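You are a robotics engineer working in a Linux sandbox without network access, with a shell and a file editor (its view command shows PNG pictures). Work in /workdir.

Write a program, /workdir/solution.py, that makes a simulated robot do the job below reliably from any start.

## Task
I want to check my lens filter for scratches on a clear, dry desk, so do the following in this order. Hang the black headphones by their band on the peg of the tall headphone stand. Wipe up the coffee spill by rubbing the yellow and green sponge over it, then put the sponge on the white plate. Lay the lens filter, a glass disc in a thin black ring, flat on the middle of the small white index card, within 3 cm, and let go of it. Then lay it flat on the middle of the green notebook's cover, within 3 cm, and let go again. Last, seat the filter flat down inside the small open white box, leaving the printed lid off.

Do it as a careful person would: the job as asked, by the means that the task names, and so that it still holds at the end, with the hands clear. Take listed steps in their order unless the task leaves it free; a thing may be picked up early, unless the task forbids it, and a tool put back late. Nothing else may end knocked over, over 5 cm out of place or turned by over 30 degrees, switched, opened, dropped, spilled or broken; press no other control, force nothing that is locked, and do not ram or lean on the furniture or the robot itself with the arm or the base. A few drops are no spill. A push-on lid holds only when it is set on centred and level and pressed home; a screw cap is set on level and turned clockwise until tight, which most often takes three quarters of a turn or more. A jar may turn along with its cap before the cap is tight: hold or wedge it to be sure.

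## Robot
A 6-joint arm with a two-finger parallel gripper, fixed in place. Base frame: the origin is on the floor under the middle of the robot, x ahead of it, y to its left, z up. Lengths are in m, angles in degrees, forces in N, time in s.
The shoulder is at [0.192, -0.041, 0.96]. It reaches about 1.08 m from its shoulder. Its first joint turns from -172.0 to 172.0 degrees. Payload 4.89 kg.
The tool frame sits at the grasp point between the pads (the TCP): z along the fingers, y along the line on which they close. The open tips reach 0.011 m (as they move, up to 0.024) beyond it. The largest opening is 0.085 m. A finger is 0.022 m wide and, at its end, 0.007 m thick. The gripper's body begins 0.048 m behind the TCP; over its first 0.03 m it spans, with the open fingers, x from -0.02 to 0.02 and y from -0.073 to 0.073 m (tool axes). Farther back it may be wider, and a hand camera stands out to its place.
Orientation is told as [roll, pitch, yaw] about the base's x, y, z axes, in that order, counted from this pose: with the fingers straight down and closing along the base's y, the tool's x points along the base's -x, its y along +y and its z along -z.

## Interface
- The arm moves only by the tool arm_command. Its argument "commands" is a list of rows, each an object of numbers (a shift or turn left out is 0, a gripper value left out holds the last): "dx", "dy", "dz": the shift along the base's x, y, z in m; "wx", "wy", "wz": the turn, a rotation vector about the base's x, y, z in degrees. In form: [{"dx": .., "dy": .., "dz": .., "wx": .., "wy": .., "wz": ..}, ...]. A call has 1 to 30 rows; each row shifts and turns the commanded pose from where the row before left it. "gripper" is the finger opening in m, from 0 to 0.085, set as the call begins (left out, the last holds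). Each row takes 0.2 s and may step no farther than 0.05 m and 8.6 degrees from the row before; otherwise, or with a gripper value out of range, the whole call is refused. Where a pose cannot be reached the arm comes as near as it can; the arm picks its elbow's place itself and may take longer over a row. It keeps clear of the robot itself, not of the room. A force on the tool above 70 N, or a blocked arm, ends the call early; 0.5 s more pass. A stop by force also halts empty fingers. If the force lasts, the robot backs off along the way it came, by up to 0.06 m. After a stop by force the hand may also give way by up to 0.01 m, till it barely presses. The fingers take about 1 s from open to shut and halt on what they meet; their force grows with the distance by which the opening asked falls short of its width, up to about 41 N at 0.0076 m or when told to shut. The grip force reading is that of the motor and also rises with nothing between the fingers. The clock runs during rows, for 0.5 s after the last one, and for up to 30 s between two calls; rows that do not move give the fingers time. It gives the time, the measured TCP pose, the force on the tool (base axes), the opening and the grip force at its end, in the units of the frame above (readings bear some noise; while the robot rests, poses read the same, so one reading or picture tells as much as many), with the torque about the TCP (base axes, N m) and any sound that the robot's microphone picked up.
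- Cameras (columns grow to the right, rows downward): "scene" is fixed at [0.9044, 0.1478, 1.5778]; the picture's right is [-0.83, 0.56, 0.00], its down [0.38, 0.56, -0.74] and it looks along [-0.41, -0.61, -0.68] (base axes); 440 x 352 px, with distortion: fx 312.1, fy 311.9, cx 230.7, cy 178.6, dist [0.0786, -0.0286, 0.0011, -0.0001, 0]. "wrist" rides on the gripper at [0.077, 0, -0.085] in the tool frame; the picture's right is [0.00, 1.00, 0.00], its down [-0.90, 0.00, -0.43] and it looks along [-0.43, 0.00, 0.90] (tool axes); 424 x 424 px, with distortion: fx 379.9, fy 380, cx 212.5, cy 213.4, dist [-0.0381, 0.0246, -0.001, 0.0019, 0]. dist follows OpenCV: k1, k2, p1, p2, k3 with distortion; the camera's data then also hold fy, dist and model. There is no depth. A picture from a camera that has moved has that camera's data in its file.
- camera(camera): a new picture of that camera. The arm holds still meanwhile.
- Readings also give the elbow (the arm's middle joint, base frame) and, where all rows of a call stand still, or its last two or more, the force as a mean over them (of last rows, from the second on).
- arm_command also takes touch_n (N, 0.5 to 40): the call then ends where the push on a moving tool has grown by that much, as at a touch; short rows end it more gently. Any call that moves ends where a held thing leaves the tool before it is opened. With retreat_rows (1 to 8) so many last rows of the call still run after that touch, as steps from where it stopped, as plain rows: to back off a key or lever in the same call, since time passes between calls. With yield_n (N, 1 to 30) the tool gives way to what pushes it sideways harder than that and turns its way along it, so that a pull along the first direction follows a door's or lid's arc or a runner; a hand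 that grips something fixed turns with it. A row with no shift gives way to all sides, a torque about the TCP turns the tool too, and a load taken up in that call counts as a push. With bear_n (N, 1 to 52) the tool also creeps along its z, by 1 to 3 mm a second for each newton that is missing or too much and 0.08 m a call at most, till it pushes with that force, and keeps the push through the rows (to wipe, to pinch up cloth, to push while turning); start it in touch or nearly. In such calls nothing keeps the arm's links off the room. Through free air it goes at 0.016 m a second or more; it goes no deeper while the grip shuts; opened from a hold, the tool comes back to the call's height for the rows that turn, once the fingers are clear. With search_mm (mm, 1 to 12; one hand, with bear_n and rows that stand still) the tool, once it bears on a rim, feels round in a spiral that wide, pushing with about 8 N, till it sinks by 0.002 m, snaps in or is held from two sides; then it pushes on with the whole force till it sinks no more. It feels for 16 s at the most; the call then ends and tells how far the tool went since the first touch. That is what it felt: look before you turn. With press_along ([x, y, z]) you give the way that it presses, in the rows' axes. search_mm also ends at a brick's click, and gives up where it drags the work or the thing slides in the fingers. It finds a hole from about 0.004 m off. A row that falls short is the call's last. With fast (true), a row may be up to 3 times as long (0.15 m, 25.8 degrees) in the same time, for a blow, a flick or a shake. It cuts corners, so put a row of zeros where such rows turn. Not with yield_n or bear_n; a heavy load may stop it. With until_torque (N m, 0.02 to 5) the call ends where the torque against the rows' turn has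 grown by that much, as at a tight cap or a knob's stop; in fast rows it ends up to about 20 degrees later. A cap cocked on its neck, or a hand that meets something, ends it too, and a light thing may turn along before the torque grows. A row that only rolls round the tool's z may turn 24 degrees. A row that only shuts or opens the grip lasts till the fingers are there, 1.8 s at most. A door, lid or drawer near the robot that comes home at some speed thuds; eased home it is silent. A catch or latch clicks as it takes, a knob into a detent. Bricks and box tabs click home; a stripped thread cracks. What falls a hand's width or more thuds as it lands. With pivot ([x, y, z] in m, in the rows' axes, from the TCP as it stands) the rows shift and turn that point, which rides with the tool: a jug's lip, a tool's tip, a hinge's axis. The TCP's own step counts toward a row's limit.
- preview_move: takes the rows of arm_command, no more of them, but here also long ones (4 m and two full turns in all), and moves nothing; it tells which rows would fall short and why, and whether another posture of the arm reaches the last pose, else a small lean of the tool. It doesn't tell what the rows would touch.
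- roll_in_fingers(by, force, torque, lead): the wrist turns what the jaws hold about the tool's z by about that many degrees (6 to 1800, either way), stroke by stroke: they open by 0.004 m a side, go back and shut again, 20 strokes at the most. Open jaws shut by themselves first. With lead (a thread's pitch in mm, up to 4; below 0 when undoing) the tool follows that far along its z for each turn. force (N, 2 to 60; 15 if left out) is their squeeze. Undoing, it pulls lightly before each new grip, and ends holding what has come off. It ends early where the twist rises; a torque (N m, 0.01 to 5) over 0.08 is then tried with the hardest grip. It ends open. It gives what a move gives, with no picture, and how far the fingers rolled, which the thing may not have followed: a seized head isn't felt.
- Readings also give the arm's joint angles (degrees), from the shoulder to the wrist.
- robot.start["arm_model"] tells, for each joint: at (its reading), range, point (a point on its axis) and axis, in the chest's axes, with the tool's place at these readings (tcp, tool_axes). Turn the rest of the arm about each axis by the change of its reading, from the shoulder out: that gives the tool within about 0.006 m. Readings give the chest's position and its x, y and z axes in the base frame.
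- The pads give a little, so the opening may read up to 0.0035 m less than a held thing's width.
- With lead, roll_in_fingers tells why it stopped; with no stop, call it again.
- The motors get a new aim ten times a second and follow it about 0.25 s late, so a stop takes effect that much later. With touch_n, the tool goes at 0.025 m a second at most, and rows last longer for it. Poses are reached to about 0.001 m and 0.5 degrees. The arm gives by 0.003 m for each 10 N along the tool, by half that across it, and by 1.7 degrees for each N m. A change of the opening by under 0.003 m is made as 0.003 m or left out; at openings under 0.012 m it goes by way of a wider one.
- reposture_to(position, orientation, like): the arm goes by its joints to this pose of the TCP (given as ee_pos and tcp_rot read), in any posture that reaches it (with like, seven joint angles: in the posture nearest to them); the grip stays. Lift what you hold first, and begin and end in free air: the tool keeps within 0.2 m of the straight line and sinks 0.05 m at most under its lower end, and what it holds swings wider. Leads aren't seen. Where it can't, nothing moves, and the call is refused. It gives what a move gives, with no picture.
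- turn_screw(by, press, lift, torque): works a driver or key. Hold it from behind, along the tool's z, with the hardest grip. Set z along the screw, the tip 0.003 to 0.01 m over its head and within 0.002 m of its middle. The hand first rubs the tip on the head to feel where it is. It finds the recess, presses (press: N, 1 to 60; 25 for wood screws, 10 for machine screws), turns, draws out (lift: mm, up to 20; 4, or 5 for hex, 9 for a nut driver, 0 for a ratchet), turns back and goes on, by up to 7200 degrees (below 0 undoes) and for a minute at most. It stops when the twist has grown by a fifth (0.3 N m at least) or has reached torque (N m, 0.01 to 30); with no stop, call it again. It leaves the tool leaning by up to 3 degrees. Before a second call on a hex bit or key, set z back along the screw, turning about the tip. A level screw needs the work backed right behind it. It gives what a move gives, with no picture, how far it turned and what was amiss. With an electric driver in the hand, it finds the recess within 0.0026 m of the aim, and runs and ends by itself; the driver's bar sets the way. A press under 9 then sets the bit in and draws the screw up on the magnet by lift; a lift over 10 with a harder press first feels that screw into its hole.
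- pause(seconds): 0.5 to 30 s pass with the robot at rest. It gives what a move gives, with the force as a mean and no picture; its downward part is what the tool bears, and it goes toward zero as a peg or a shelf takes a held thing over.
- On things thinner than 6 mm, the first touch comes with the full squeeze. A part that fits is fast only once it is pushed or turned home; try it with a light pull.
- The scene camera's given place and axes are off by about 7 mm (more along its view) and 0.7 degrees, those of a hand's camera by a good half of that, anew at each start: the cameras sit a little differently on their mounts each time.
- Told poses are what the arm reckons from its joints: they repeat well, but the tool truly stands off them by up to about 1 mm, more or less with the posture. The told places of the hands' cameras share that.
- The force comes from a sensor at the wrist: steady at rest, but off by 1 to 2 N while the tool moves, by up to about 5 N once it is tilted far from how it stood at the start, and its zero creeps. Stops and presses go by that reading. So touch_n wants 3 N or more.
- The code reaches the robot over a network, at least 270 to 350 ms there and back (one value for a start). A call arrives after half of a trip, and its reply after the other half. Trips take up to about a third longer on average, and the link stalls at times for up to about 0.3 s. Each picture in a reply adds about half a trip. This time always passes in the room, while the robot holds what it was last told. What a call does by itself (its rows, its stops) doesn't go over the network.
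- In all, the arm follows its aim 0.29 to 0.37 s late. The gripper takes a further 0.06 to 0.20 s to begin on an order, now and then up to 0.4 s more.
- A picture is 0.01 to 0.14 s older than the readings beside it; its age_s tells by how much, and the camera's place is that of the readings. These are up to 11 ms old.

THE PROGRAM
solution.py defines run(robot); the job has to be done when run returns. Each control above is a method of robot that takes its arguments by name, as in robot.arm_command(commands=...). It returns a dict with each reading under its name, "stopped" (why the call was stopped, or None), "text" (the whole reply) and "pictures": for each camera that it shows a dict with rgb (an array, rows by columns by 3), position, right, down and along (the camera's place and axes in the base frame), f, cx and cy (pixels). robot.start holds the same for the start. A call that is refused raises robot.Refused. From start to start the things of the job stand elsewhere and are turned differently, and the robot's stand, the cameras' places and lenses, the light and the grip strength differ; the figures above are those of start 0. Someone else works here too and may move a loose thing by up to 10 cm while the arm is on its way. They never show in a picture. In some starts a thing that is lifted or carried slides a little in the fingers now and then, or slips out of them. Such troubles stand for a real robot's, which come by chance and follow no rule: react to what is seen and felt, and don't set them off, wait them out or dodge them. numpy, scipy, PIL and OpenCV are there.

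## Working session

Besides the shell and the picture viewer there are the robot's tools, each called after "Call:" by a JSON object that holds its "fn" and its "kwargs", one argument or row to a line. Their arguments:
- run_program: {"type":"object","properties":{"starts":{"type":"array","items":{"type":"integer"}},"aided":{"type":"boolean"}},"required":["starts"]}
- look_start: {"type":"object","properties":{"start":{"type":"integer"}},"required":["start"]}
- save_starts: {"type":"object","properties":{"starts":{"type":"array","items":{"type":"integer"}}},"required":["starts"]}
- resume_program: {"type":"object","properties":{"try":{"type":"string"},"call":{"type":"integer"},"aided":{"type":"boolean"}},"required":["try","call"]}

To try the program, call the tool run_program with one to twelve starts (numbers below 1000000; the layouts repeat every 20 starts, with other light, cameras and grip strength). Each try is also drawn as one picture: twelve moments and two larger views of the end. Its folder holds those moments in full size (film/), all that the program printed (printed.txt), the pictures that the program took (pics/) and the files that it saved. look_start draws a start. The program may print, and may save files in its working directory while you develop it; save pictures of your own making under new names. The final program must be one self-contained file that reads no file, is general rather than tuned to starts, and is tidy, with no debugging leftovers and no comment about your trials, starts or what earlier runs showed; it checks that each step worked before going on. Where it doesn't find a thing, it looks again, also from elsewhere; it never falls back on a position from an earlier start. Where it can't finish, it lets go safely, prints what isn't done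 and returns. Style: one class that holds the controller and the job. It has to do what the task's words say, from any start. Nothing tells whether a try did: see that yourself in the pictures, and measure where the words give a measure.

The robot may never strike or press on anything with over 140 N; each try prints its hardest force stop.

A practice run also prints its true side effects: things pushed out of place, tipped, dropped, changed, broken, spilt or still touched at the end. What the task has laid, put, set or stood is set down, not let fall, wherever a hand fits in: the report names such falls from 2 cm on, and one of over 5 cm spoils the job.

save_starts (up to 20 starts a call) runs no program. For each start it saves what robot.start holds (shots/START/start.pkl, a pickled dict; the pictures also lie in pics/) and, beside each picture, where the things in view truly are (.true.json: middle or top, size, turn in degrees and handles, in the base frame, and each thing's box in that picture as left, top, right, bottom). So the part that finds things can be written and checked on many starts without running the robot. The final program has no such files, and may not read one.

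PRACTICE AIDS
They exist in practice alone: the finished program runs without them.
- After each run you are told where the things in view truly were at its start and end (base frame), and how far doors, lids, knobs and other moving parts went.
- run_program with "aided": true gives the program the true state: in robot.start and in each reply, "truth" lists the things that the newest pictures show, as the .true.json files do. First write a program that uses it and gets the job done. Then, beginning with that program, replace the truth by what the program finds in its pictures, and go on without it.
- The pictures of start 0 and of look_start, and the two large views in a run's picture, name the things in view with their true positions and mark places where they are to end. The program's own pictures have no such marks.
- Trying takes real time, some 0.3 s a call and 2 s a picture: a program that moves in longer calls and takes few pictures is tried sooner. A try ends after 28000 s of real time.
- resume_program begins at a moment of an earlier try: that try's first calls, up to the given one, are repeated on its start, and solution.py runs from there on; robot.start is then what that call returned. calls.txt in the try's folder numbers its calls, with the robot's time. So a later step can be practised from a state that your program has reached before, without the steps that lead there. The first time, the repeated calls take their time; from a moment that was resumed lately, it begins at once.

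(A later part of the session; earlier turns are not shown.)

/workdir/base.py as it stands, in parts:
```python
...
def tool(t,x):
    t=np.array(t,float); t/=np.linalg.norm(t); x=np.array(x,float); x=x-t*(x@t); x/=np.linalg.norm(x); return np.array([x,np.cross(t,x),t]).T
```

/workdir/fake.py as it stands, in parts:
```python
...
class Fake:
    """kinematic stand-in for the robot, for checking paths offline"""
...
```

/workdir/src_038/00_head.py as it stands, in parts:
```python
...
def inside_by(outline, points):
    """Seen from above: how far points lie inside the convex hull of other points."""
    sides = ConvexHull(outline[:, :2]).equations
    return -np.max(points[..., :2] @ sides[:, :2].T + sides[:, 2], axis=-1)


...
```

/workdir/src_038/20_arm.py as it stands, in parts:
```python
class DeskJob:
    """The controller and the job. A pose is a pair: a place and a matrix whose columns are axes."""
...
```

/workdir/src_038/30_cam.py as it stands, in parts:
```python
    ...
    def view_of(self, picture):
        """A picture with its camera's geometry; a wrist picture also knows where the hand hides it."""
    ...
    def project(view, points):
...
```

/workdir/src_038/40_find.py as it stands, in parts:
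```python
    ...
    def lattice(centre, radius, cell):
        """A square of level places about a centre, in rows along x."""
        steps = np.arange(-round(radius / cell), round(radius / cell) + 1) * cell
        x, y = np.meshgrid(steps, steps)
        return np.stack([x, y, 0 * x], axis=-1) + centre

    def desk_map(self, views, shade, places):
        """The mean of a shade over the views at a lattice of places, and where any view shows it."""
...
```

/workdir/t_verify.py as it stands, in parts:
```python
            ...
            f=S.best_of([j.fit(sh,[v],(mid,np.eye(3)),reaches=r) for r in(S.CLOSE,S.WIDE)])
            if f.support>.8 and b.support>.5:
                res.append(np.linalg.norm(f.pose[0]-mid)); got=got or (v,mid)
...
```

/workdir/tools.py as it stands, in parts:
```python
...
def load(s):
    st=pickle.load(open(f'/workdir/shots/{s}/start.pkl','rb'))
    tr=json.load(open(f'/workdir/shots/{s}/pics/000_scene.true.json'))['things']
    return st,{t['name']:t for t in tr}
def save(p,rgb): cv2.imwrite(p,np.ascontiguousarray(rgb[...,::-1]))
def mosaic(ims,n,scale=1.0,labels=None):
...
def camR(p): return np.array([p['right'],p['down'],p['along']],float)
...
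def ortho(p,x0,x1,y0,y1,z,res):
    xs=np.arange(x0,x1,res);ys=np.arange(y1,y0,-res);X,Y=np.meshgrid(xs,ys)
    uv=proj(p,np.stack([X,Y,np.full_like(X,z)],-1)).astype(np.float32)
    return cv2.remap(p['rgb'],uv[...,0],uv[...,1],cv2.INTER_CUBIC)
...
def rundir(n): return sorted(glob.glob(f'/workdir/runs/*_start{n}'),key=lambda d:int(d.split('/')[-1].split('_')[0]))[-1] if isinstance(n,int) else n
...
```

View /workdir/tmp/a.png

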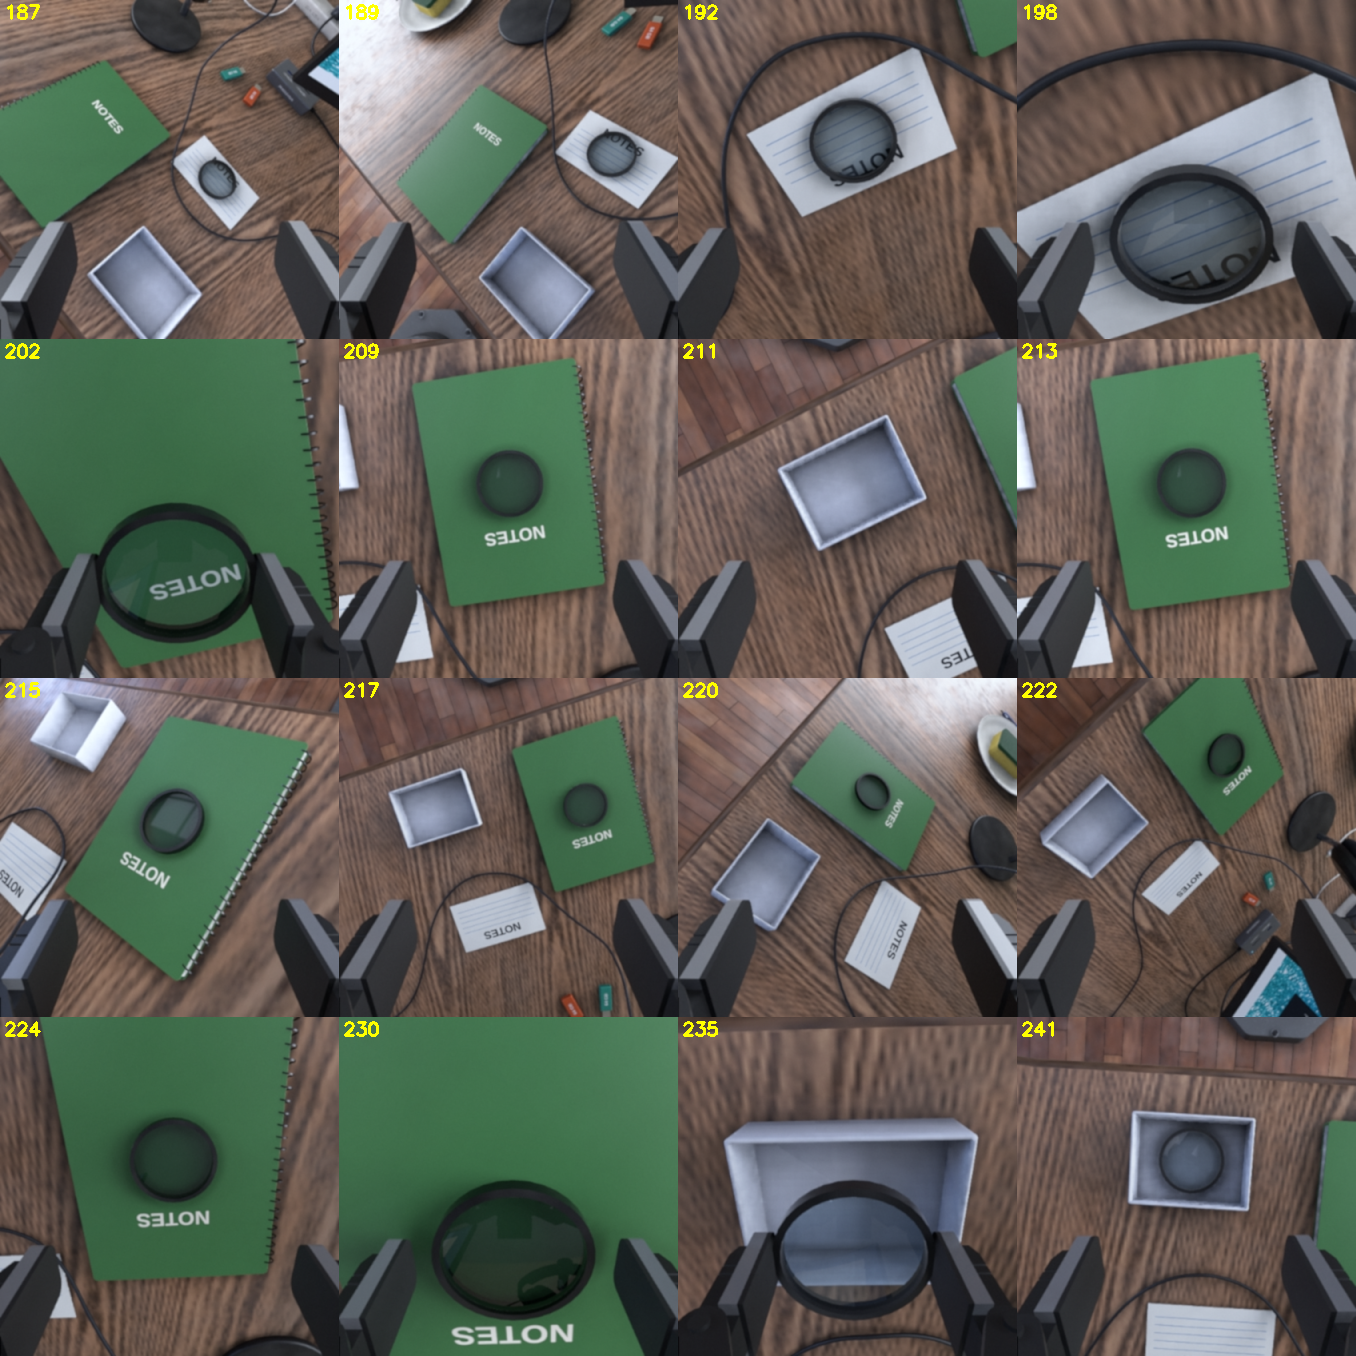

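Call:
{"fn": "run_program", "kwargs": {
  "starts": [1010,1011,1012,1013,1014,1015,1016,1017,1018,1019]
}}

```text
start 1010: the program ran to its end; ended at 469 s after 197 calls; force stops 0; side effects: none; picture: runs/040_start1010/film.png
truly, at the start (base frame, m): headphones middle [0.149, -0.753, 0.802], turned -135.0 degrees; headphone stand top [0.634, -0.435, 1.036], turned -135.0 degrees; sponge middle [0.688, 0.062, 0.776]; side plate middle [0.717, -0.212, 0.77], turned 142.0 degrees; lens filter middle [0.069, -0.486, 0.763], turned -66.0 degrees; index card middle [0.292, -0.534, 0.761], turned -167.0 degrees; notebook middle [0.408, -0.282, 0.766], turned -164.0 degrees; lens box top [0.192, -0.383, 0.764], turned 101.0 degrees; filter box middle [0.192, -0.383, 0.775], turned 101.0 degrees
truly, at the end (base frame, m): headphones middle [0.615, -0.415, 0.94], turned -139.0 degrees; headphone stand top [0.634, -0.435, 1.036], turned -135.0 degrees; sponge middle [0.717, -0.213, 0.782]; side plate middle [0.717, -0.212, 0.77], turned 142.0 degrees; lens filter middle [0.193, -0.384, 0.767], turned -131.0 degrees; index card middle [0.292, -0.534, 0.761], turned -167.0 degrees; notebook middle [0.408, -0.282, 0.766], turned -164.0 degrees; lens box top [0.192, -0.383, 0.764], turned 101.0 degrees; filter box middle [0.192, -0.383, 0.775], turned 101.0 degrees; headphone lead middle [0.319, -0.671, 0.794]
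truly, parts that move: microphone turns from -90 (shut) to 90 (open) degrees: -0 at the start, -0 to -0 on the way, -0 at the end; caps lock key slides from 0 (shut) to 4 (open) mm: -0 at the start, -0 to -0 on the way, -0 at the end; escape key slides from 0 (shut) to 4 (open) mm: -0 at the start, -0 to -0 on the way, -0 at the end; backtick key slides from 0 (shut) to 4 (open) mm: -0 at the start, -0 to -0 on the way, -0 at the end; tab key slides from 0 (shut) to 4 (open) mm: -0 at the start, -0 to -0 on the way, -0 at the end; one key slides from 0 (shut) to 4 (open) mm: -0 at the start, -0 to -0 on the way, -0 at the end; curved monitor turns from -8 (shut) to 14 (open) degrees: -0 at the start, -0 to -0 on the way, -0 at the end; shift key slides from 0 (shut) to 4 (open) mm: -0 at the start, -0 to -0 on the way, -0 at the end
All steps are done.

start 1011: the program ran to its end; ended at 440 s after 188 calls; force stops 0; side effects: none; picture: runs/040_start1011/film.png
truly, at the start (base frame, m): headphones middle [0.149, -0.824, 0.802], turned -135.0 degrees; headphone stand top [0.634, -0.506, 1.036], turned -135.0 degrees; sponge middle [0.657, -0.008, 0.776]; side plate middle [0.738, -0.336, 0.77], turned 133.0 degrees; lens filter middle [0.04, -0.615, 0.763], turned 54.0 degrees; index card middle [0.354, -0.594, 0.761], turned -135.0 degrees; notebook middle [0.457, -0.399, 0.766], turned 110.0 degrees; lens box top [0.233, -0.549, 0.764], turned 89.0 degrees
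truly, at the end (base frame, m): headphones middle [0.618, -0.491, 0.94], turned -140.0 degrees; side plate middle [0.738, -0.336, 0.77], turned 133.0 degrees; lens filter middle [0.232, -0.549, 0.767], turned 137.0 degrees; index card middle [0.354, -0.594, 0.761], turned -135.0 degrees; notebook middle [0.457, -0.399, 0.766], turned 110.0 degrees; lens box top [0.233, -0.549, 0.764], turned 89.0 degrees; filter box middle [0.233, -0.549, 0.775], turned 89.0 degrees; headphone lead middle [0.314, -0.752, 0.794]; memory stick middle [0.528, -0.674, 0.764], turned -123.0 degrees; memory stick middle [0.565, -0.637, 0.764], turned -148.0 degrees; escape key middle [-0.002, -0.728, 0.795], slid to -0.0 (shut 0.0, open 0.004); backtick key middle [-0.022, -0.715, 0.792], slid to -0.0 (shut 0.0, open 0.004); function one key middle [-0.015, -0.748, 0.795], slid to -0.0 (shut 0.0, open 0.004); tab key middle [-0.04, -0.709, 0.79], slid to -0.0 (shut 0.0, open 0.004); one key middle [-0.032, -0.731, 0.792], slid to -0.0 (shut 0.0, open 0.004); caps lock key middle [-0.057, -0.701, 0.788], slid to -0.0 (shut 0.0, open 0.004)
truly, parts that move: function five key slides from 0 (shut) to 4 (open) mm: -0 at the start, -0 to -0 on the way, -0 at the end; function four key slides from 0 (shut) to 4 (open) mm: -0 at the start, -0 to -0 on the way, -0 at the end; function six key slides from 0 (shut) to 4 (open) mm: -0 at the start, -0 to -0 on the way, -0 at the end; function three key slides from 0 (shut) to 4 (open) mm: -0 at the start, -0 to -0 on the way, -0 at the end; function seven key slides from 0 (shut) to 4 (open) mm: -0 at the start, -0 to -0 on the way, -0 at the end; curved monitor turns from -8 (shut) to 14 (open) degrees: -0 at the start, -0 to -0 on the way, -0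 at the end; escape key slides from 0 (shut) to 4 (open) mm: -0 at the start, -0 to -0 on the way, -0 at the end; function one key slides from 0 (shut) to 4 (open) mm: -0 at the start, -0 to -0 on the way, -0 at the end
All steps are done.

start 1012: the program ran to its end; ended at 477 s after 201 calls; force stops 0; side effects: none; picture: runs/040_start1012/film.png
truly, at the start (base frame, m): headphones middle [0.149, -0.965, 0.802], turned -135.0 degrees; headphone stand top [0.634, -0.648, 1.036], turned -135.0 degrees; sponge middle [0.606, -0.186, 0.776]; side plate middle [0.754, -0.465, 0.77], turned -44.0 degrees; lens filter middle [0.062, -0.751, 0.763], turned 117.0 degrees; index card middle [0.335, -0.7, 0.761], turned -120.0 degrees; notebook middle [0.393, -0.481, 0.766], turned 47.0 degrees; lens box top [0.233, -0.572, 0.764], turned 110.0 degrees; filter box middle [0.233, -0.572, 0.775], turned 110.0 degrees
truly, at the end (base frame, m): headphones middle [0.618, -0.632, 0.94], turned -139.0 degrees; headphone stand top [0.634, -0.648, 1.036], turned -135.0 degrees; sponge middle [0.756, -0.464, 0.782]; side plate middle [0.754, -0.465, 0.77], turned -44.0 degrees; lens filter middle [0.233, -0.572, 0.767], turned 90.0 degrees; index card middle [0.335, -0.7, 0.761], turned -120.0 degrees; notebook middle [0.393, -0.481, 0.766], turned 47.0 degrees; lens box top [0.233, -0.572, 0.764], turned 110.0 degrees; filter box middle [0.233, -0.572, 0.775], turned 110.0 degrees; headphone lead middle [0.329, -0.892, 0.792]; caps lock key middle [-0.057, -0.842, 0.788], slid to -0.0 (shut 0.0, open 0.004); shift key middle [-0.076, -0.836, 0.787], slid to -0.0 (shut 0.0, open 0.004)
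truly, parts that move: curved monitor turns from -8 (shut) to 14 (open) degrees: -0 at the start, -0 to -0 on the way, -0 at the end; caps lock key slides from 0 (shut) to 4 (open) mm: -0 at the start, -0 to -0 on the way, -0 at the end; shift key slides from 0 (shut) to 4 (open) mm: -0 at the start, -0 to -0 on the way, -0 at the end; monitor swivel turns from -15 (shut) to 15 (open) degrees: 0 at the start, 0 to 0 on the way, 0 at the end; space key slides from 0 (shut) to 4 (open) mm: -0 at the start, -0 to -0 on the way, -0 at the end; escape key slides from 0 (shut) to 4 (open) mm: -0 at the start, -0 to -0 on the way, -0 at the end; function one key slides from 0 (shut) to 4 (open) mm: -0 at the start, -0 to -0 on the way, -0 at the end; backtick key slides from 0 (shut) to 4 (open) mm: -0 at the start, -0 to -0 on the way, -0 at the end
All steps are done.

start 1013: the program ran to its end; ended at 460 s after 196 calls; force stops 0; side effects: none; picture: runs/040_start1013/film.png
truly, at the start (base frame, m): headphones middle [0.184, -0.859, 0.802], turned -135.0 degrees; headphone stand top [0.669, -0.542, 1.036], turned -135.0 degrees; sponge middle [0.782, -0.08, 0.776]; side plate middle [0.829, -0.407, 0.77], turned 47.0 degrees; lens filter middle [0.151, -0.583, 0.763], turned 114.0 degrees; index card middle [0.287, -0.659, 0.761], turned -45.0 degrees; notebook middle [0.436, -0.453, 0.766], turned -131.0 degrees; lens box top [0.254, -0.498, 0.764], turned -81.0 degrees; filter box middle [0.254, -0.498, 0.775], turned -81.0 degrees
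truly, at the end (base frame, m): headphones middle [0.654, -0.526, 0.94], turned -140.0 degrees; headphone stand top [0.669, -0.542, 1.036], turned -135.0 degrees; sponge middle [0.823, -0.394, 0.782]; side plate middle [0.829, -0.407, 0.77], turned 47.0 degrees; lens filter middle [0.255, -0.499, 0.767], turned 136.0 degrees; index card middle [0.288, -0.658, 0.761], turned -43.0 degrees; notebook middle [0.436, -0.453, 0.766], turned -131.0 degrees; lens box top [0.254, -0.498, 0.764], turned -81.0 degrees; filter box middle [0.254, -0.498, 0.775], turned -81.0 degrees; headphone lead middle [0.351, -0.776, 0.798]; escape key middle [0.034, -0.763, 0.795], slid to -0.0 (shut 0.0, open 0.004); backtick key middle [0.014, -0.751, 0.792], slid to -0.0 (shut 0.0, open 0.004); tab key middle [-0.005, -0.744, 0.79], slid to -0.0 (shut 0.0, open 0.004); caps lock key middle [-0.022, -0.736, 0.788], slid to -0.0 (shut 0.0, open 0.004); one key middle [0.003, -0.767, 0.792], slid to -0.0 (shut 0.0, open 0.004); control key middle [-0.051, -0.711, 0.785], slid to -0.0 (shut 0.0, open 0.004)
truly, parts that move: function four key slides from 0 (shut) to 4 (open) mm: -0 at the start, -0 to -0 on the way, -0 at the end; function three key slides from 0 (shut) to 4 (open) mm: -0 at the start, -0 to -0 on the way, -0 at the end; function two key slides from 0 (shut) to 4 (open) mm: -0 at the start, -0 to -0 on the way, -0 at the end; function one key slides from 0 (shut) to 4 (open) mm: -0 at the start, -0 to -0 on the way, -0 at the end; four key slides from 0 (shut) to 4 (open) mm: -0 at the start, -0 to -0 on the way, -0 at the end; escape key slides from 0 (shut) to 4 (open) mm: -0 at the start, -0 to -0 on the way, -0 at the end; three key slides from 0 (shut) to 4 (open) mm: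 -0 at the start, -0 to -0 on the way, -0 at the end; function five key slides from 0 (shut) to 4 (open) mm: -0 at the start, -0 to -0 on the way, -0 at the end
All steps are done.

start 1014: the program ran to its end; ended at 470 s after 206 calls; force stops 0; side effects: none; picture: runs/040_start1014/film.png
truly, at the start (base frame, m): headphones middle [0.078, -0.895, 0.802], turned -135.0 degrees; headphone stand top [0.563, -0.577, 1.036], turned -135.0 degrees; sponge middle [0.601, -0.148, 0.776]; side plate middle [0.7, -0.389, 0.77], turned -135.0 degrees; lens filter middle [0.021, -0.643, 0.763], turned -135.0 degrees; index card middle [0.283, -0.665, 0.761], turned -135.0 degrees; notebook middle [0.318, -0.46, 0.766], turned -135.0 degrees; lens box top [0.134, -0.559, 0.764], turned -135.0 degrees; headphone stand middle [0.566, -0.58, 0.901], turned -135.0 degrees
truly, at the end (base frame, m): headphones middle [0.542, -0.556, 0.94], turned -138.0 degrees; headphone stand top [0.563, -0.577, 1.036], turned -135.0 degrees; sponge middle [0.701, -0.388, 0.782]; side plate middle [0.7, -0.389, 0.77], turned -135.0 degrees; lens filter middle [0.134, -0.558, 0.767], turned -94.0 degrees; index card middle [0.283, -0.665, 0.761], turned -135.0 degrees; notebook middle [0.318, -0.46, 0.766], turned -135.0 degrees; lens box top [0.134, -0.559, 0.764], turned -135.0 degrees; filter box middle [0.134, -0.559, 0.775], turned -135.0 degrees; headphone lead middle [0.22, -0.801, 0.791]; escape key middle [-0.073, -0.799, 0.795], slid to -0.0 (shut 0.0, open 0.004); backtick key middle [-0.092, -0.786, 0.792], slid to -0.0 (shut 0.0, open 0.004); tab key middle [-0.111, -0.78, 0.79], slid to -0.0 (shut 0.0, open 0.004); function one key middle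 [-0.086, -0.819, 0.795], slid to -0.0 (shut 0.0, open 0.004); one key middle [-0.103, -0.802, 0.792], slid to -0.0 (shut 0.0, open 0.004); caps lock key middle [-0.128, -0.771, 0.788], slid to -0.0 (shut 0.0, open 0.004)
truly, parts that move: escape key slides from 0 (shut) to 4 (open) mm: -0 at the start, -0 to -0 on the way, -0 at the end; function one key slides from 0 (shut) to 4 (open) mm: -0 at the start, -0 to -0 on the way, -0 at the end; function two key slides from 0 (shut) to 4 (open) mm: -0 at the start, -0 to -0 on the way, -0 at the end; function three key slides from 0 (shut) to 4 (open) mm: -0 at the start, -0 to -0 on the way, -0 at the end; backtick key slides from 0 (shut) to 4 (open) mm: -0 at the start, -0 to -0 on the way, -0 at the end; one key slides from 0 (shut) to 4 (open) mm: -0 at the start, -0 to -0 on the way, -0 at the end; function four key slides from 0 (shut) to 4 (open) mm: -0 at the start, -0 to -0 on the way, -0 at the end; tab key slides from 0 (shut) to 4 (open) mm: -0 at the start, -0 to -0 on the way, -0 at the end
All steps are done.

start 1015: the program ran to its end; ended at 450 s after 200 calls; force stops 0; side effects: none; picture: runs/040_start1015/film.png
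truly, at the start (base frame, m): headphones middle [0.637, -0.578, 0.802], turned -90.0 degrees; headphone stand top [0.756, -0.01, 1.036], turned -90.0 degrees; sponge middle [0.439, 0.451, 0.776]; side plate middle [0.682, 0.192, 0.77], turned -96.0 degrees; lens filter middle [0.365, -0.529, 0.763], turned 92.0 degrees; index card middle [0.601, -0.304, 0.761], turned 79.0 degrees; notebook middle [0.572, -0.074, 0.766], turned 172.0 degrees; lens box top [0.476, -0.272, 0.764], turned 177.0 degrees; filter box middle [0.476, -0.272, 0.775], turned 177.0 degrees
truly, at the end (base frame, m): headphones middle [0.733, -0.011, 0.94], turned -94.0 degrees; headphone stand top [0.756, -0.01, 1.036], turned -90.0 degrees; sponge middle [0.684, 0.193, 0.782]; side plate middle [0.682, 0.192, 0.77], turned -96.0 degrees; lens filter middle [0.477, -0.271, 0.767], turned -103.0 degrees; index card middle [0.601, -0.304, 0.761], turned 79.0 degrees; notebook middle [0.572, -0.074, 0.766], turned 172.0 degrees; lens box top [0.476, -0.272, 0.764], turned 177.0 degrees; filter box middle [0.476, -0.272, 0.775], turned 177.0 degrees; headphone lead middle [0.697, -0.402, 0.799]; escape key middle [0.463, -0.616, 0.795], slid to -0.0 (shut 0.0, open 0.004); backtick key middle [0.44, -0.621, 0.792], slid to -0.0 (shut 0.0, open 0.004); tab key middle [0.423, -0.63, 0.79], slid to -0.0 (shut 0.0, open 0.004); function one key middle [0.468, -0.64, 0.795], slid to -0.0 (shut 0.0, open 0.004); one key middle [0.444, -0.64, 0.792], slid to -0.0 (shut 0.0, open 0.004); caps lock key middle [0.405, -0.636, 0.788], slid to -0.0 (shut 0.0, open 0.004)
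truly, parts that move: microphone turns from -90 (shut) to 90 (open) degrees: -0 at the start, -0 to -0 on the way, -0 at the end; function five key slides from 0 (shut) to 4 (open) mm: -0 at the start, -0 to -0 on the way, -0 at the end; function four key slides from 0 (shut) to 4 (open) mm: -0 at the start, -0 to -0 on the way, -0 at the end; function six key slides from 0 (shut) to 4 (open) mm: -0 at the start, -0 to -0 on the way, -0 at the end; function three key slides from 0 (shut) to 4 (open) mm: -0 at the start, -0 to -0 on the way, -0 at the end; function seven key slides from 0 (shut) to 4 (open) mm: -0 at the start, -0 to -0 on the way, -0 at the end; curved monitor turns from -8 (shut) to 14 (open) degrees: -0 at the start, -0 to -0 on the way, -0 at the end; monitor swivel turns from -15 (shut) to 15 (open) degrees: 0 at the start, 0 to 0 on the way, 0 at the end
All steps are done.

start 1016: the program ran to its end; ended at 427 s after 177 calls; force stops 0; side effects: none; picture: runs/040_start1016/film.png
truly, at the start (base frame, m): headphones middle [0.184, -0.789, 0.802], turned -135.0 degrees; headphone stand top [0.669, -0.471, 1.036], turned -135.0 degrees; sponge middle [0.788, -0.061, 0.776]; side plate middle [0.759, -0.295, 0.77], turned 129.0 degrees; lens filter middle [0.069, -0.594, 0.765], turned 22.0 degrees; index card middle [0.324, -0.543, 0.761], turned -103.0 degrees; notebook middle [0.404, -0.319, 0.766], turned -129.0 degrees; lens box top [0.207, -0.46, 0.764], turned -152.0 degrees; headphone stand middle [0.672, -0.474, 0.901], turned -135.0 degrees
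truly, at the end (base frame, m): headphones middle [0.652, -0.453, 0.94], turned -140.0 degrees; headphone stand top [0.669, -0.471, 1.036], turned -135.0 degrees; lens filter middle [0.207, -0.46, 0.767], turned 48.0 degrees; index card middle [0.324, -0.543, 0.761], turned -103.0 degrees; notebook middle [0.404, -0.319, 0.766], turned -129.0 degrees; lens box top [0.207, -0.46, 0.764], turned -152.0 degrees; filter box middle [0.207, -0.46, 0.775], turned -152.0 degrees; headphone lead middle [0.359, -0.708, 0.793]; escape key middle [0.034, -0.693, 0.795], slid to -0.0 (shut 0.0, open 0.004); backtick key middle [0.014, -0.68, 0.792], slid to -0.0 (shut 0.0, open 0.004); tab key middle [-0.005, -0.674, 0.79], slid to -0.0 (shut 0.0, open 0.004); function one key middle [0.021, -0.713, 0.795], slid to -0.0 (shut 0.0, open 0.004); one key middle [0.003, -0.696, 0.792], slid to -0.0 (shut 0.0, open 0.004); caps lock key middle [-0.022, -0.665, 0.788], slid to -0.0 (shut 0.0, open 0.004); q key middle [-0.018, -0.693, 0.79], slid to -0.0 (shut 0.0, open 0.004); shift key middle [-0.04, -0.659, 0.787], slid to -0.0 (shut 0.0, open 0.004)
truly, parts that move: function five key slides from 0 (shut) to 4 (open) mm: -0 at the start, -0 to -0 on the way, -0 at the end; function four key slides from 0 (shut) to 4 (open) mm: -0 at the start, -0 to -0 on the way, -0 at the end; function six key slides from 0 (shut) to 4 (open) mm: -0 at the start, -0 to -0 on the way, -0 at the end; function three key slides from 0 (shut) to 4 (open) mm: -0 at the start, -0 to -0 on the way, -0 at the end; function seven key slides from 0 (shut) to 4 (open) mm: -0 at the start, -0 to -0 on the way, -0 at the end; curved monitor turns from -8 (shut) to 14 (open) degrees: -0 at the start, -0 to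 -0 on the way, -0 at the end; escape key slides from 0 (shut) to 4 (open) mm: -0 at the start, -0 to -0 on the way, -0 at the end; function one key slides from 0 (shut) to 4 (open) mm: -0 at the start, -0 to -0 on the way, -0 at the end
All steps are done.

start 1017: the program ran to its end; ended at 481 s after 202 calls; force stops 0; side effects: none; picture: runs/040_start1017/film.png
truly, at the start (base frame, m): headphones middle [0.113, -0.93, 0.802], turned -135.0 degrees; headphone stand top [0.598, -0.612, 1.036], turned -135.0 degrees; sponge middle [0.636, -0.184, 0.776]; side plate middle [0.735, -0.424, 0.77], turned -135.0 degrees; lens filter middle [0.057, -0.679, 0.763], turned -135.0 degrees; index card middle [0.318, -0.7, 0.761], turned -135.0 degrees; notebook middle [0.354, -0.495, 0.766], turned -135.0 degrees; lens box top [0.17, -0.594, 0.764], turned -135.0 degrees
truly, at the end (base frame, m): headphones middle [0.579, -0.591, 0.94], turned -138.0 degrees; sponge middle [0.738, -0.424, 0.782]; side plate middle [0.735, -0.424, 0.77], turned -135.0 degrees; lens filter middle [0.17, -0.594, 0.767], turned -29.0 degrees; index card middle [0.318, -0.7, 0.761], turned -135.0 degrees; notebook middle [0.354, -0.495, 0.766], turned -135.0 degrees; lens box top [0.17, -0.594, 0.764], turned -135.0 degrees; filter box middle [0.17, -0.594, 0.775], turned -135.0 degrees; headphone lead middle [0.256, -0.839, 0.791]; escape key middle [-0.037, -0.834, 0.795], slid to -0.0 (shut 0.0, open 0.004); backtick key middle [-0.057, -0.821, 0.792], slid to -0.0 (shut 0.0, open 0.004); tab key middle [-0.075, -0.815, 0.79], slid to -0.0 (shut 0.0, open 0.004); function one key middle [-0.05, -0.854, 0.795], slid to -0.0 (shut 0.0, open 0.004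); one key middle [-0.067, -0.837, 0.792], slid to -0.0 (shut 0.0, open 0.004); caps lock key middle [-0.093, -0.807, 0.788], slid to -0.0 (shut 0.0, open 0.004); function two key middle [-0.06, -0.87, 0.795], slid to -0.0 (shut 0.0, open 0.004)
truly, parts that move: escape key slides from 0 (shut) to 4 (open) mm: -0 at the start, -0 to -0 on the way, -0 at the end; function one key slides from 0 (shut) to 4 (open) mm: -0 at the start, -0 to -0 on the way, -0 at the end; function two key slides from 0 (shut) to 4 (open) mm: -0 at the start, -0 to -0 on the way, -0 at the end; function three key slides from 0 (shut) to 4 (open) mm: -0 at the start, -0 to -0 on the way, -0 at the end; backtick key slides from 0 (shut) to 4 (open) mm: -0 at the start, -0 to -0 on the way, -0 at the end; one key slides from 0 (shut) to 4 (open) mm: -0 at the start, -0 to -0 on the way, -0 at the end; function four key slides from 0 (shut) to 4 (open) mm: -0 at the start, -0 to -0 on the way, -0 at the end; tab key slides from 0 (shut) to 4 (open) mm: -0 at the start, -0 to -0 on the way, -0 at the end
All steps are done.

start 1018: the program ran to its end; ended at 542 s after 239 calls; force stops 0; side effects: none; picture: runs/040_start1018/film.png
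truly, at the start (base frame, m): headphones middle [0.184, -1.001, 0.802], turned -135.0 degrees; headphone stand top [0.669, -0.683, 1.036], turned -135.0 degrees; sponge middle [0.714, -0.183, 0.776]; side plate middle [0.784, -0.532, 0.77], turned 134.0 degrees; lens filter middle [0.118, -0.784, 0.765], turned -42.0 degrees; index card middle [0.345, -0.789, 0.761], turned 146.0 degrees; notebook middle [0.444, -0.561, 0.766], turned 78.0 degrees; lens box top [0.272, -0.672, 0.764], turned -111.0 degrees
truly, at the end (base frame, m): headphones middle [0.652, -0.666, 0.94], turned -129.0 degrees; headphone stand top [0.669, -0.683, 1.036], turned -135.0 degrees; sponge middle [0.782, -0.533, 0.782]; side plate middle [0.784, -0.532, 0.77], turned 134.0 degrees; lens filter middle [0.272, -0.671, 0.767], turned -15.0 degrees; index card middle [0.345, -0.789, 0.761], turned 146.0 degrees; notebook middle [0.444, -0.561, 0.766], turned 78.0 degrees; lens box top [0.272, -0.672, 0.764], turned -111.0 degrees; filter box middle [0.272, -0.672, 0.775], turned -111.0 degrees; headphone lead middle [0.359, -0.925, 0.794]; shift key middle [-0.04, -0.871, 0.787], slid to -0.0 (shut 0.0, open 0.004); memory stick middle [0.563, -0.851, 0.764], turned -123.0 degrees; memory stick middle [0.6, -0.814, 0.764], turned -148.0 degrees
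truly, parts that move: shift key slides from 0 (shut) to 4 (open) mm: -0 at the start, -0 to -0 on the way, -0 at the end; space key slides from 0 (shut) to 4 (open) mm: -0 at the start, -0 to -0 on the way, -0 at the end; curved monitor turns from -8 (shut) to 14 (open) degrees: -0 at the start, -0 to -0 on the way, -0 at the end; monitor swivel turns from -15 (shut) to 15 (open) degrees: 0 at the start, 0 to 0 on the way, 0 at the end; escape key slides from 0 (shut) to 4 (open) mm: -0 at the start, -0 to -0 on the way, -0 at the end; function one key slides from 0 (shut) to 4 (open) mm: -0 at the start, -0 to -0 on the way, -0 at the end; function two key slides from 0 (shut) to 4 (open) mm: -0 at the start, -0 to -0 on the way, -0 at the end; one key slides from 0 (shut) to 4 (open) mm: -0 at the start, -0 to -0 on the way, -0 at the end
All steps are done.

start 1019: the program ran to its end; ended at 518 s after 226 calls; force stops 0; side effects: none; picture: runs/040_start1019/film.png
truly, at the start (base frame, m): headphones middle [0.219, -0.965, 0.802], turned -135.0 degrees; headphone stand top [0.704, -0.648, 1.036], turned -135.0 degrees; sponge middle [0.647, -0.197, 0.776]; side plate middle [0.813, -0.462, 0.77], turned 136.0 degrees; lens filter middle [0.299, -0.736, 0.763], turned -156.0 degrees; index card middle [0.424, -0.735, 0.761], turned -135.0 degrees; notebook middle [0.413, -0.472, 0.766], turned -48.0 degrees; lens box top [0.315, -0.621, 0.764], turned 133.0 degrees; filter box middle [0.315, -0.621, 0.775], turned 133.0 degrees
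truly, at the end (base frame, m): headphones middle [0.688, -0.631, 0.939], turned -128.0 degrees; headphone stand top [0.704, -0.648, 1.036], turned -135.0 degrees; sponge middle [0.813, -0.463, 0.782]; side plate middle [0.813, -0.462, 0.77], turned 136.0 degrees; lens filter middle [0.316, -0.621, 0.767], turned -162.0 degrees; index card middle [0.424, -0.735, 0.761], turned -134.0 degrees; notebook middle [0.413, -0.472, 0.766], turned -48.0 degrees; lens box top [0.315, -0.621, 0.764], turned 133.0 degrees; filter box middle [0.315, -0.621, 0.775], turned 133.0 degrees; headphone lead middle [0.405, -0.894, 0.793]; escape key middle [0.069, -0.87, 0.795], slid to -0.0 (shut 0.0, open 0.004); backtick key middle [0.049, -0.857, 0.792], slid to -0.0 (shut 0.0, open 0.004); tab key middle [0.031, -0.85, 0.79], slid to -0.0 (shut 0.0, open 0.004); function one key middle [0.056, -0.89, 0.795], slid to -0.0 (shut 0.0, open 0.004); one key middle [0.039, -0.873, 0.792], slid to -0.0 (shut 0.0, open 0.004); function two key middle [0.046, -0.905, 0.795], slid to -0.0 (shut 0.0, open 0.004)
truly, parts that move: escape key slides from 0 (shut) to 4 (open) mm: -0 at the start, -0 to -0 on the way, -0 at the end; function one key slides from 0 (shut) to 4 (open) mm: -0 at the start, -0 to -0 on the way, -0 at the end; function two key slides from 0 (shut) to 4 (open) mm: -0 at the start, -0 to -0 on the way, -0 at the end; backtick key slides from 0 (shut) to 4 (open) mm: -0 at the start, -0 to -0 on the way, -0 at the end; one key slides from 0 (shut) to 4 (open) mm: -0 at the start, -0 to -0 on the way, -0 at the end; tab key slides from 0 (shut) to 4 (open) mm: -0 at the start, -0 to -0 on the way, -0 at the end; function three key slides from 0 (shut) to 4 (open) mm: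 -0 at the start, -0 to -0 on the way, -0 at the end; two key slides from 0 (shut) to 4 (open) mm: -0 at the start, -0 to -0 on the way, -0 at the end
All steps are done.
```

```bash
cd /workdir && sed -i 's/b.support>.5/b.support>.28/' t_verify.py && python t_verify.py 040 && cp tmp/a.png tmp/v040.png
cat > t_verify2.py <<'EOF'
"""wiped patch before/after, last sight of plate, and the low (grasp) pictures of plain runs"""
import sys,glob,json
from tools import *; import solution as S
from fake import Fake
from PIL import Image
def pics(dr):
    for f in sorted(glob.glob(dr+'/pics/*_wrist.json')):
        p=json.load(open(f)); p['rgb']=np.array(Image.open(f[:-5]+'.png').convert('RGB')); p['n']=int(f.split('/')[-1][:3]); yield p
rows=[];L=[]
for dr in sorted(sum([glob.glob(f'/workdir/runs/{a}_start*') for a in sys.argv[1:]],[])):
    n=int(dr.split('start')[-1]); T=load(n%20)[1]; j=S.DeskJob(Fake(n)); j.desk=.76; j.gap=.085; V=[]
    for p in pics(dr):
        A=camR(p).T@S.CAMERA_AXES; j.axes=A; j.place=np.array(p['position'])-A@S.CAMERA_PLACE
        v=j.view_of(p); v.n=p['n']; v.p=p; V.append(v)
    low=[]
    for v in V:
        t=v.tool[0]
        if t[2]<.815:
            d={k:np.linalg.norm(t[:2]-T[k]['centre'][:2]) for k in('headphones','sponge','lens filter','index card','notebook')}; k=min(d,key=d.get)
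            low.append(f"{k.split()[-1][:4]}@{v.n}"+(f"(+{d[k]*100:.0f}cm)" if d[k]>.025 and k!='headphones' else ''))
    print(n,' '.join(low))
    plate=np.array(T['side plate']['centre']); nb=np.array(T['notebook']['centre']); sp=np.array(T['sponge']['centre'])
    P=j.lattice(np.r_[((plate+nb+sp)/3)[:2],.76],.25,.004); b,sh=j.desk_map(V[1:10],'brown',P)
    b=cv2.blur((b-np.median(b[sh]))*sh,(17,17))*(np.linalg.norm(P-np.r_[sp[:2],.76],axis=-1)>.05)*(S.inside_by(np.array([plate,nb+(nb-plate)*.2,sp+(sp-plate)*.3,(sp+nb)/2+((sp+nb)/2-plate)*.4]),P)>0)
    c=P[np.unravel_index(b.argmax(),b.shape)]
    def seen(v,m):
        x=j.project(v,m); return np.linalg.norm(v.place-m)>.25 and 60<x[0]<364 and 60<x[1]<290 and (m-v.place)@v.axes[2]>0
    k=[i for i,v in enumerate(V) if v.tool[0][2]<.815 and np.linalg.norm(v.tool[0][:2]-sp[:2])<.1][0]
    def crop(vs,m,z,last=False):
        vs=[v for v in vs if seen(v,m)]
        if not vs: return np.zeros((150,150,3),np.uint8)
        v=vs[-1] if last else min(vs,key=lambda v:np.linalg.norm(j.project(v,m)-[212,170])+300*np.linalg.norm(v.place-m)); r=.11
        return ortho(v.p,m[0]-r,m[0]+r-1e-6,m[1]-r+1e-6,m[1]+r,z,2*r/150)
    rows+=[crop(V[:k],c,.76),crop(V[k+1:],c,.76),crop(V[k+1:],plate,.78,True)]; L+=[n,'','']
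save('tmp/a.png',mosaic(rows,12,1.0,L))
EOF
python t_verify2.py 039 040
```

```text
1010 ['card: 1 mm (max 1, 4 pics)', 'notebook: 2 mm (max 3, 5 pics)']
1011 ['card: 1 mm (max 1, 6 pics)', 'notebook: 1 mm (max 4, 4 pics)']
1012 ['card: 0 mm (max 1, 5 pics)', 'notebook: 3 mm (max 4, 6 pics)']
1013 ['card: 1 mm (max 1, 5 pics)', 'notebook: 3 mm (max 6, 6 pics)']
1014 ['card: 2 mm (max 2, 6 pics)', 'notebook: 4 mm (max 5, 6 pics)']
1015 ['card: 0 mm (max 1, 5 pics)', 'notebook: 1 mm (max 4, 6 pics)']
1016 ['card: 1 mm (max 2, 4 pics)', 'notebook: 3 mm (max 3, 4 pics)']
1017 ['card: 0 mm (max 1, 6 pics)', 'notebook: 1 mm (max 2, 5 pics)']
1018 ['card: 0 mm (max 1, 5 pics)', 'notebook: 1 mm (max 2, 4 pics)']
1019 ['card: 0 mm (max 1, 5 pics)', 'notebook: 2 mm (max 3, 9 pics)']
1000 head@61 spon@92 filt@165 card@198 note@230
1001 head@41 spon@73 filt@146 card@179 note@214
1002 head@41 spon@74 filt@125 card@159 note@191
1003 head@61 spon@90 filt@159 card@192 note@224
1004 head@40 spon@74 filt@143 card@176 note@208
1005 head@61 spon@90 filt@160 card@193 note@225
1006 head@60 spon@90 filt@162 card@195 note@227
1007 head@39 spon@71 filt@149 card@182 note@217
1008 head@40 spon@72 filt@130 card@163 note@217(+6cm) note@241(+13cm)
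1009 head@40 spon@72 filt@132 card@165 note@198
1010 head@40 head@59 spon@89 filt@154 card@187 note@219
1011 head@40 spon@73 filt@143 card@176 note@210
1012 head@61 spon@90 filt@160 card@193 note@225
1013 head@40 spon@71 filt@129 filt@153(+9cm) card@186 note@219
1014 head@61 spon@90 filt@164 card@198 note@230
1015 head@40 spon@73 filt@131 filt@155(+6cm) card@188 note@222
1016 head@41 spon@75 filt@135 card@168 note@200
1017 head@62 spon@91 filt@161 card@194 note@226
1018 head@61 spon@91 filt@151 filt@177 filt@201(+7cm) card@233 note@265
1019 head@61 spon@90 filt@161 card@194 note@219 note@251
```

View /workdir/tmp/v040.png

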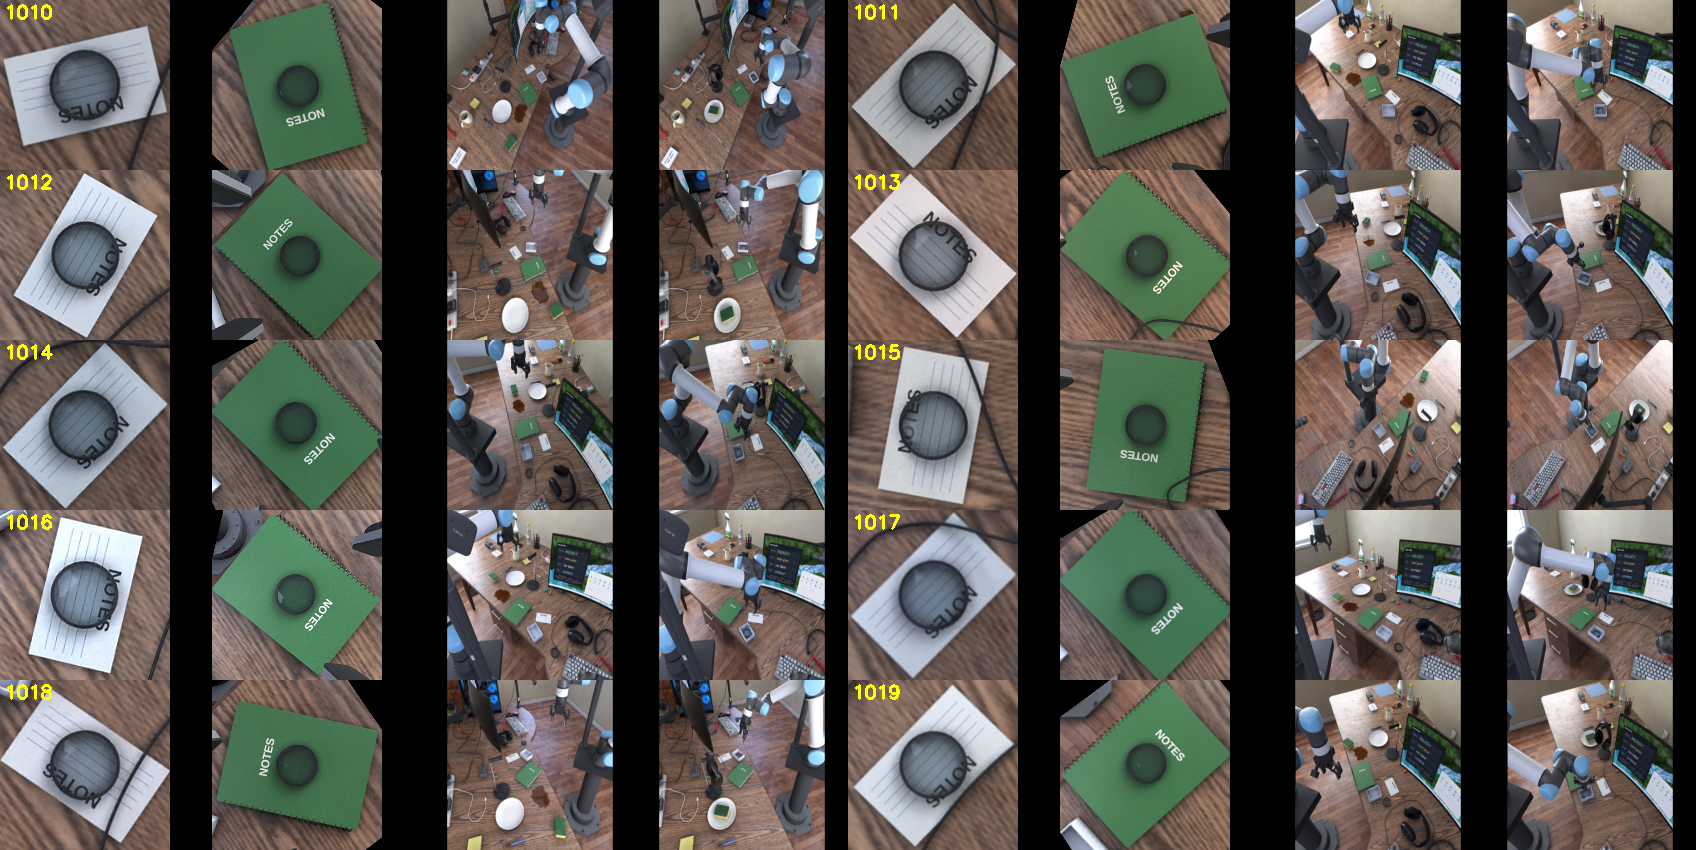

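View /workdir/tmp/a.png

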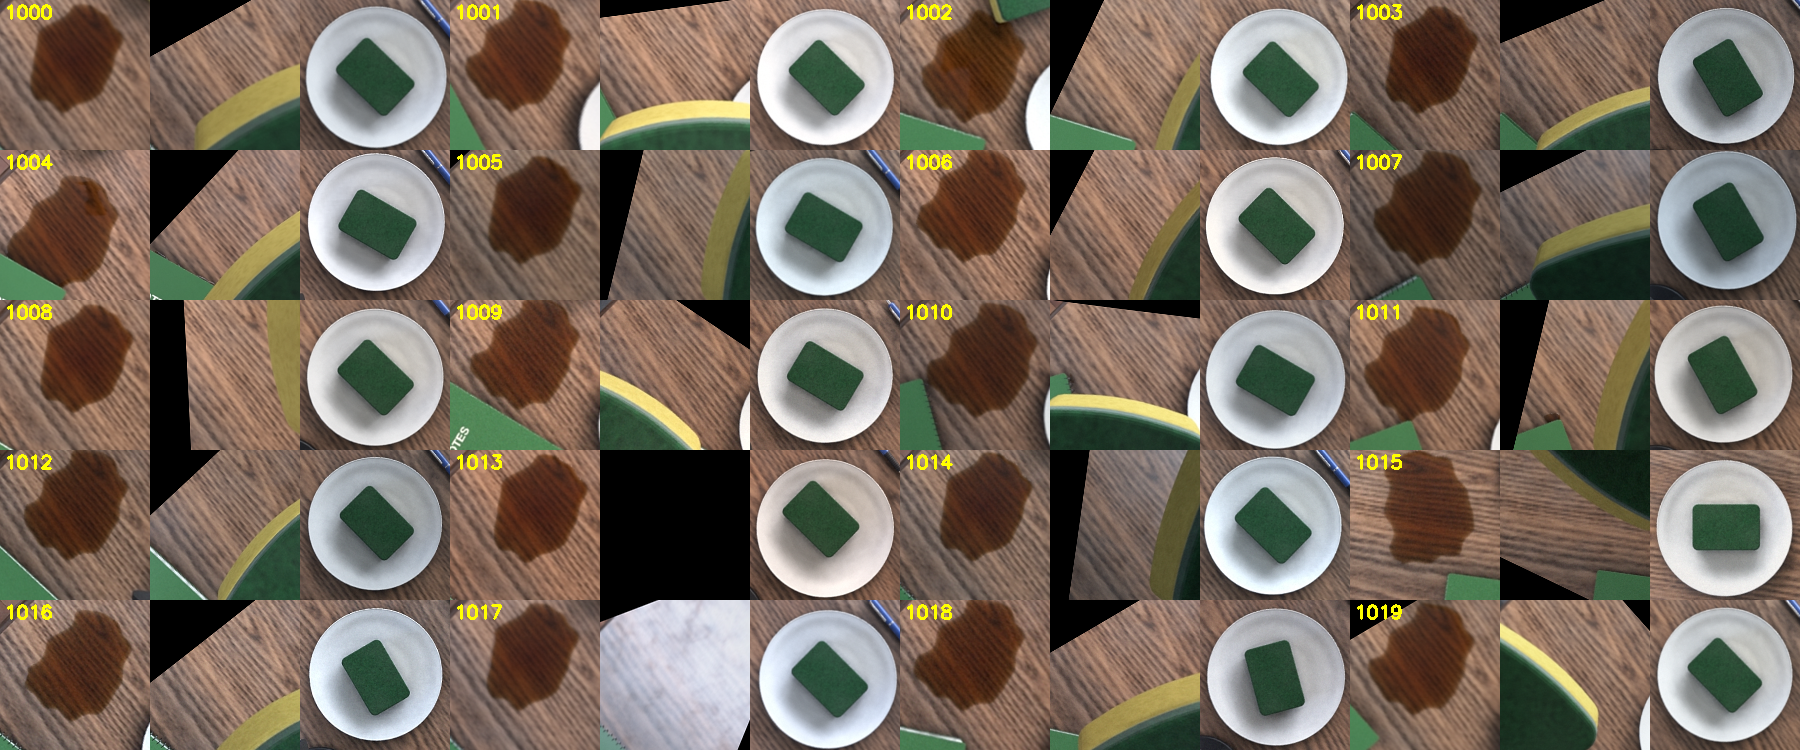

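```bash
cd /workdir && python - <<'EOF'
import glob,json
from tools import *; import solution as S
from PIL import Image
def pics(dr):
    for f in sorted(glob.glob(dr+'/pics/*_wrist.json')):
        p=json.load(open(f)); p['rgb']=np.array(Image.open(f[:-5]+'.png').convert('RGB')); p['n']=int(f.split('/')[-1][:3]); yield p
ims=[];L=[]
for n,first,last in((1011,74,135),(1004,75,135),(1013,72,120),(1017,92,140)):
    P=[p for p in pics(rundir(n)) if first<p['n']<last]
    print(n,[p['n'] for p in P])
    for p in P[:5]: ims.append(p['rgb']); L.append(f"{n}:{p['n']}")
save('tmp/a.png',mosaic(ims,5,0.8,L))
EOF
```

```text
1011 [102, 104, 106, 108, 111, 113, 115, 121, 123, 125, 128, 130, 132, 134]
1004 [102, 104, 106, 109, 111, 113, 116, 121, 124, 126, 128, 130, 132, 134]
1013 [94, 96, 98, 101, 107, 109, 111, 113, 116, 118]
1017 [114, 116, 118, 121, 127, 129]
```

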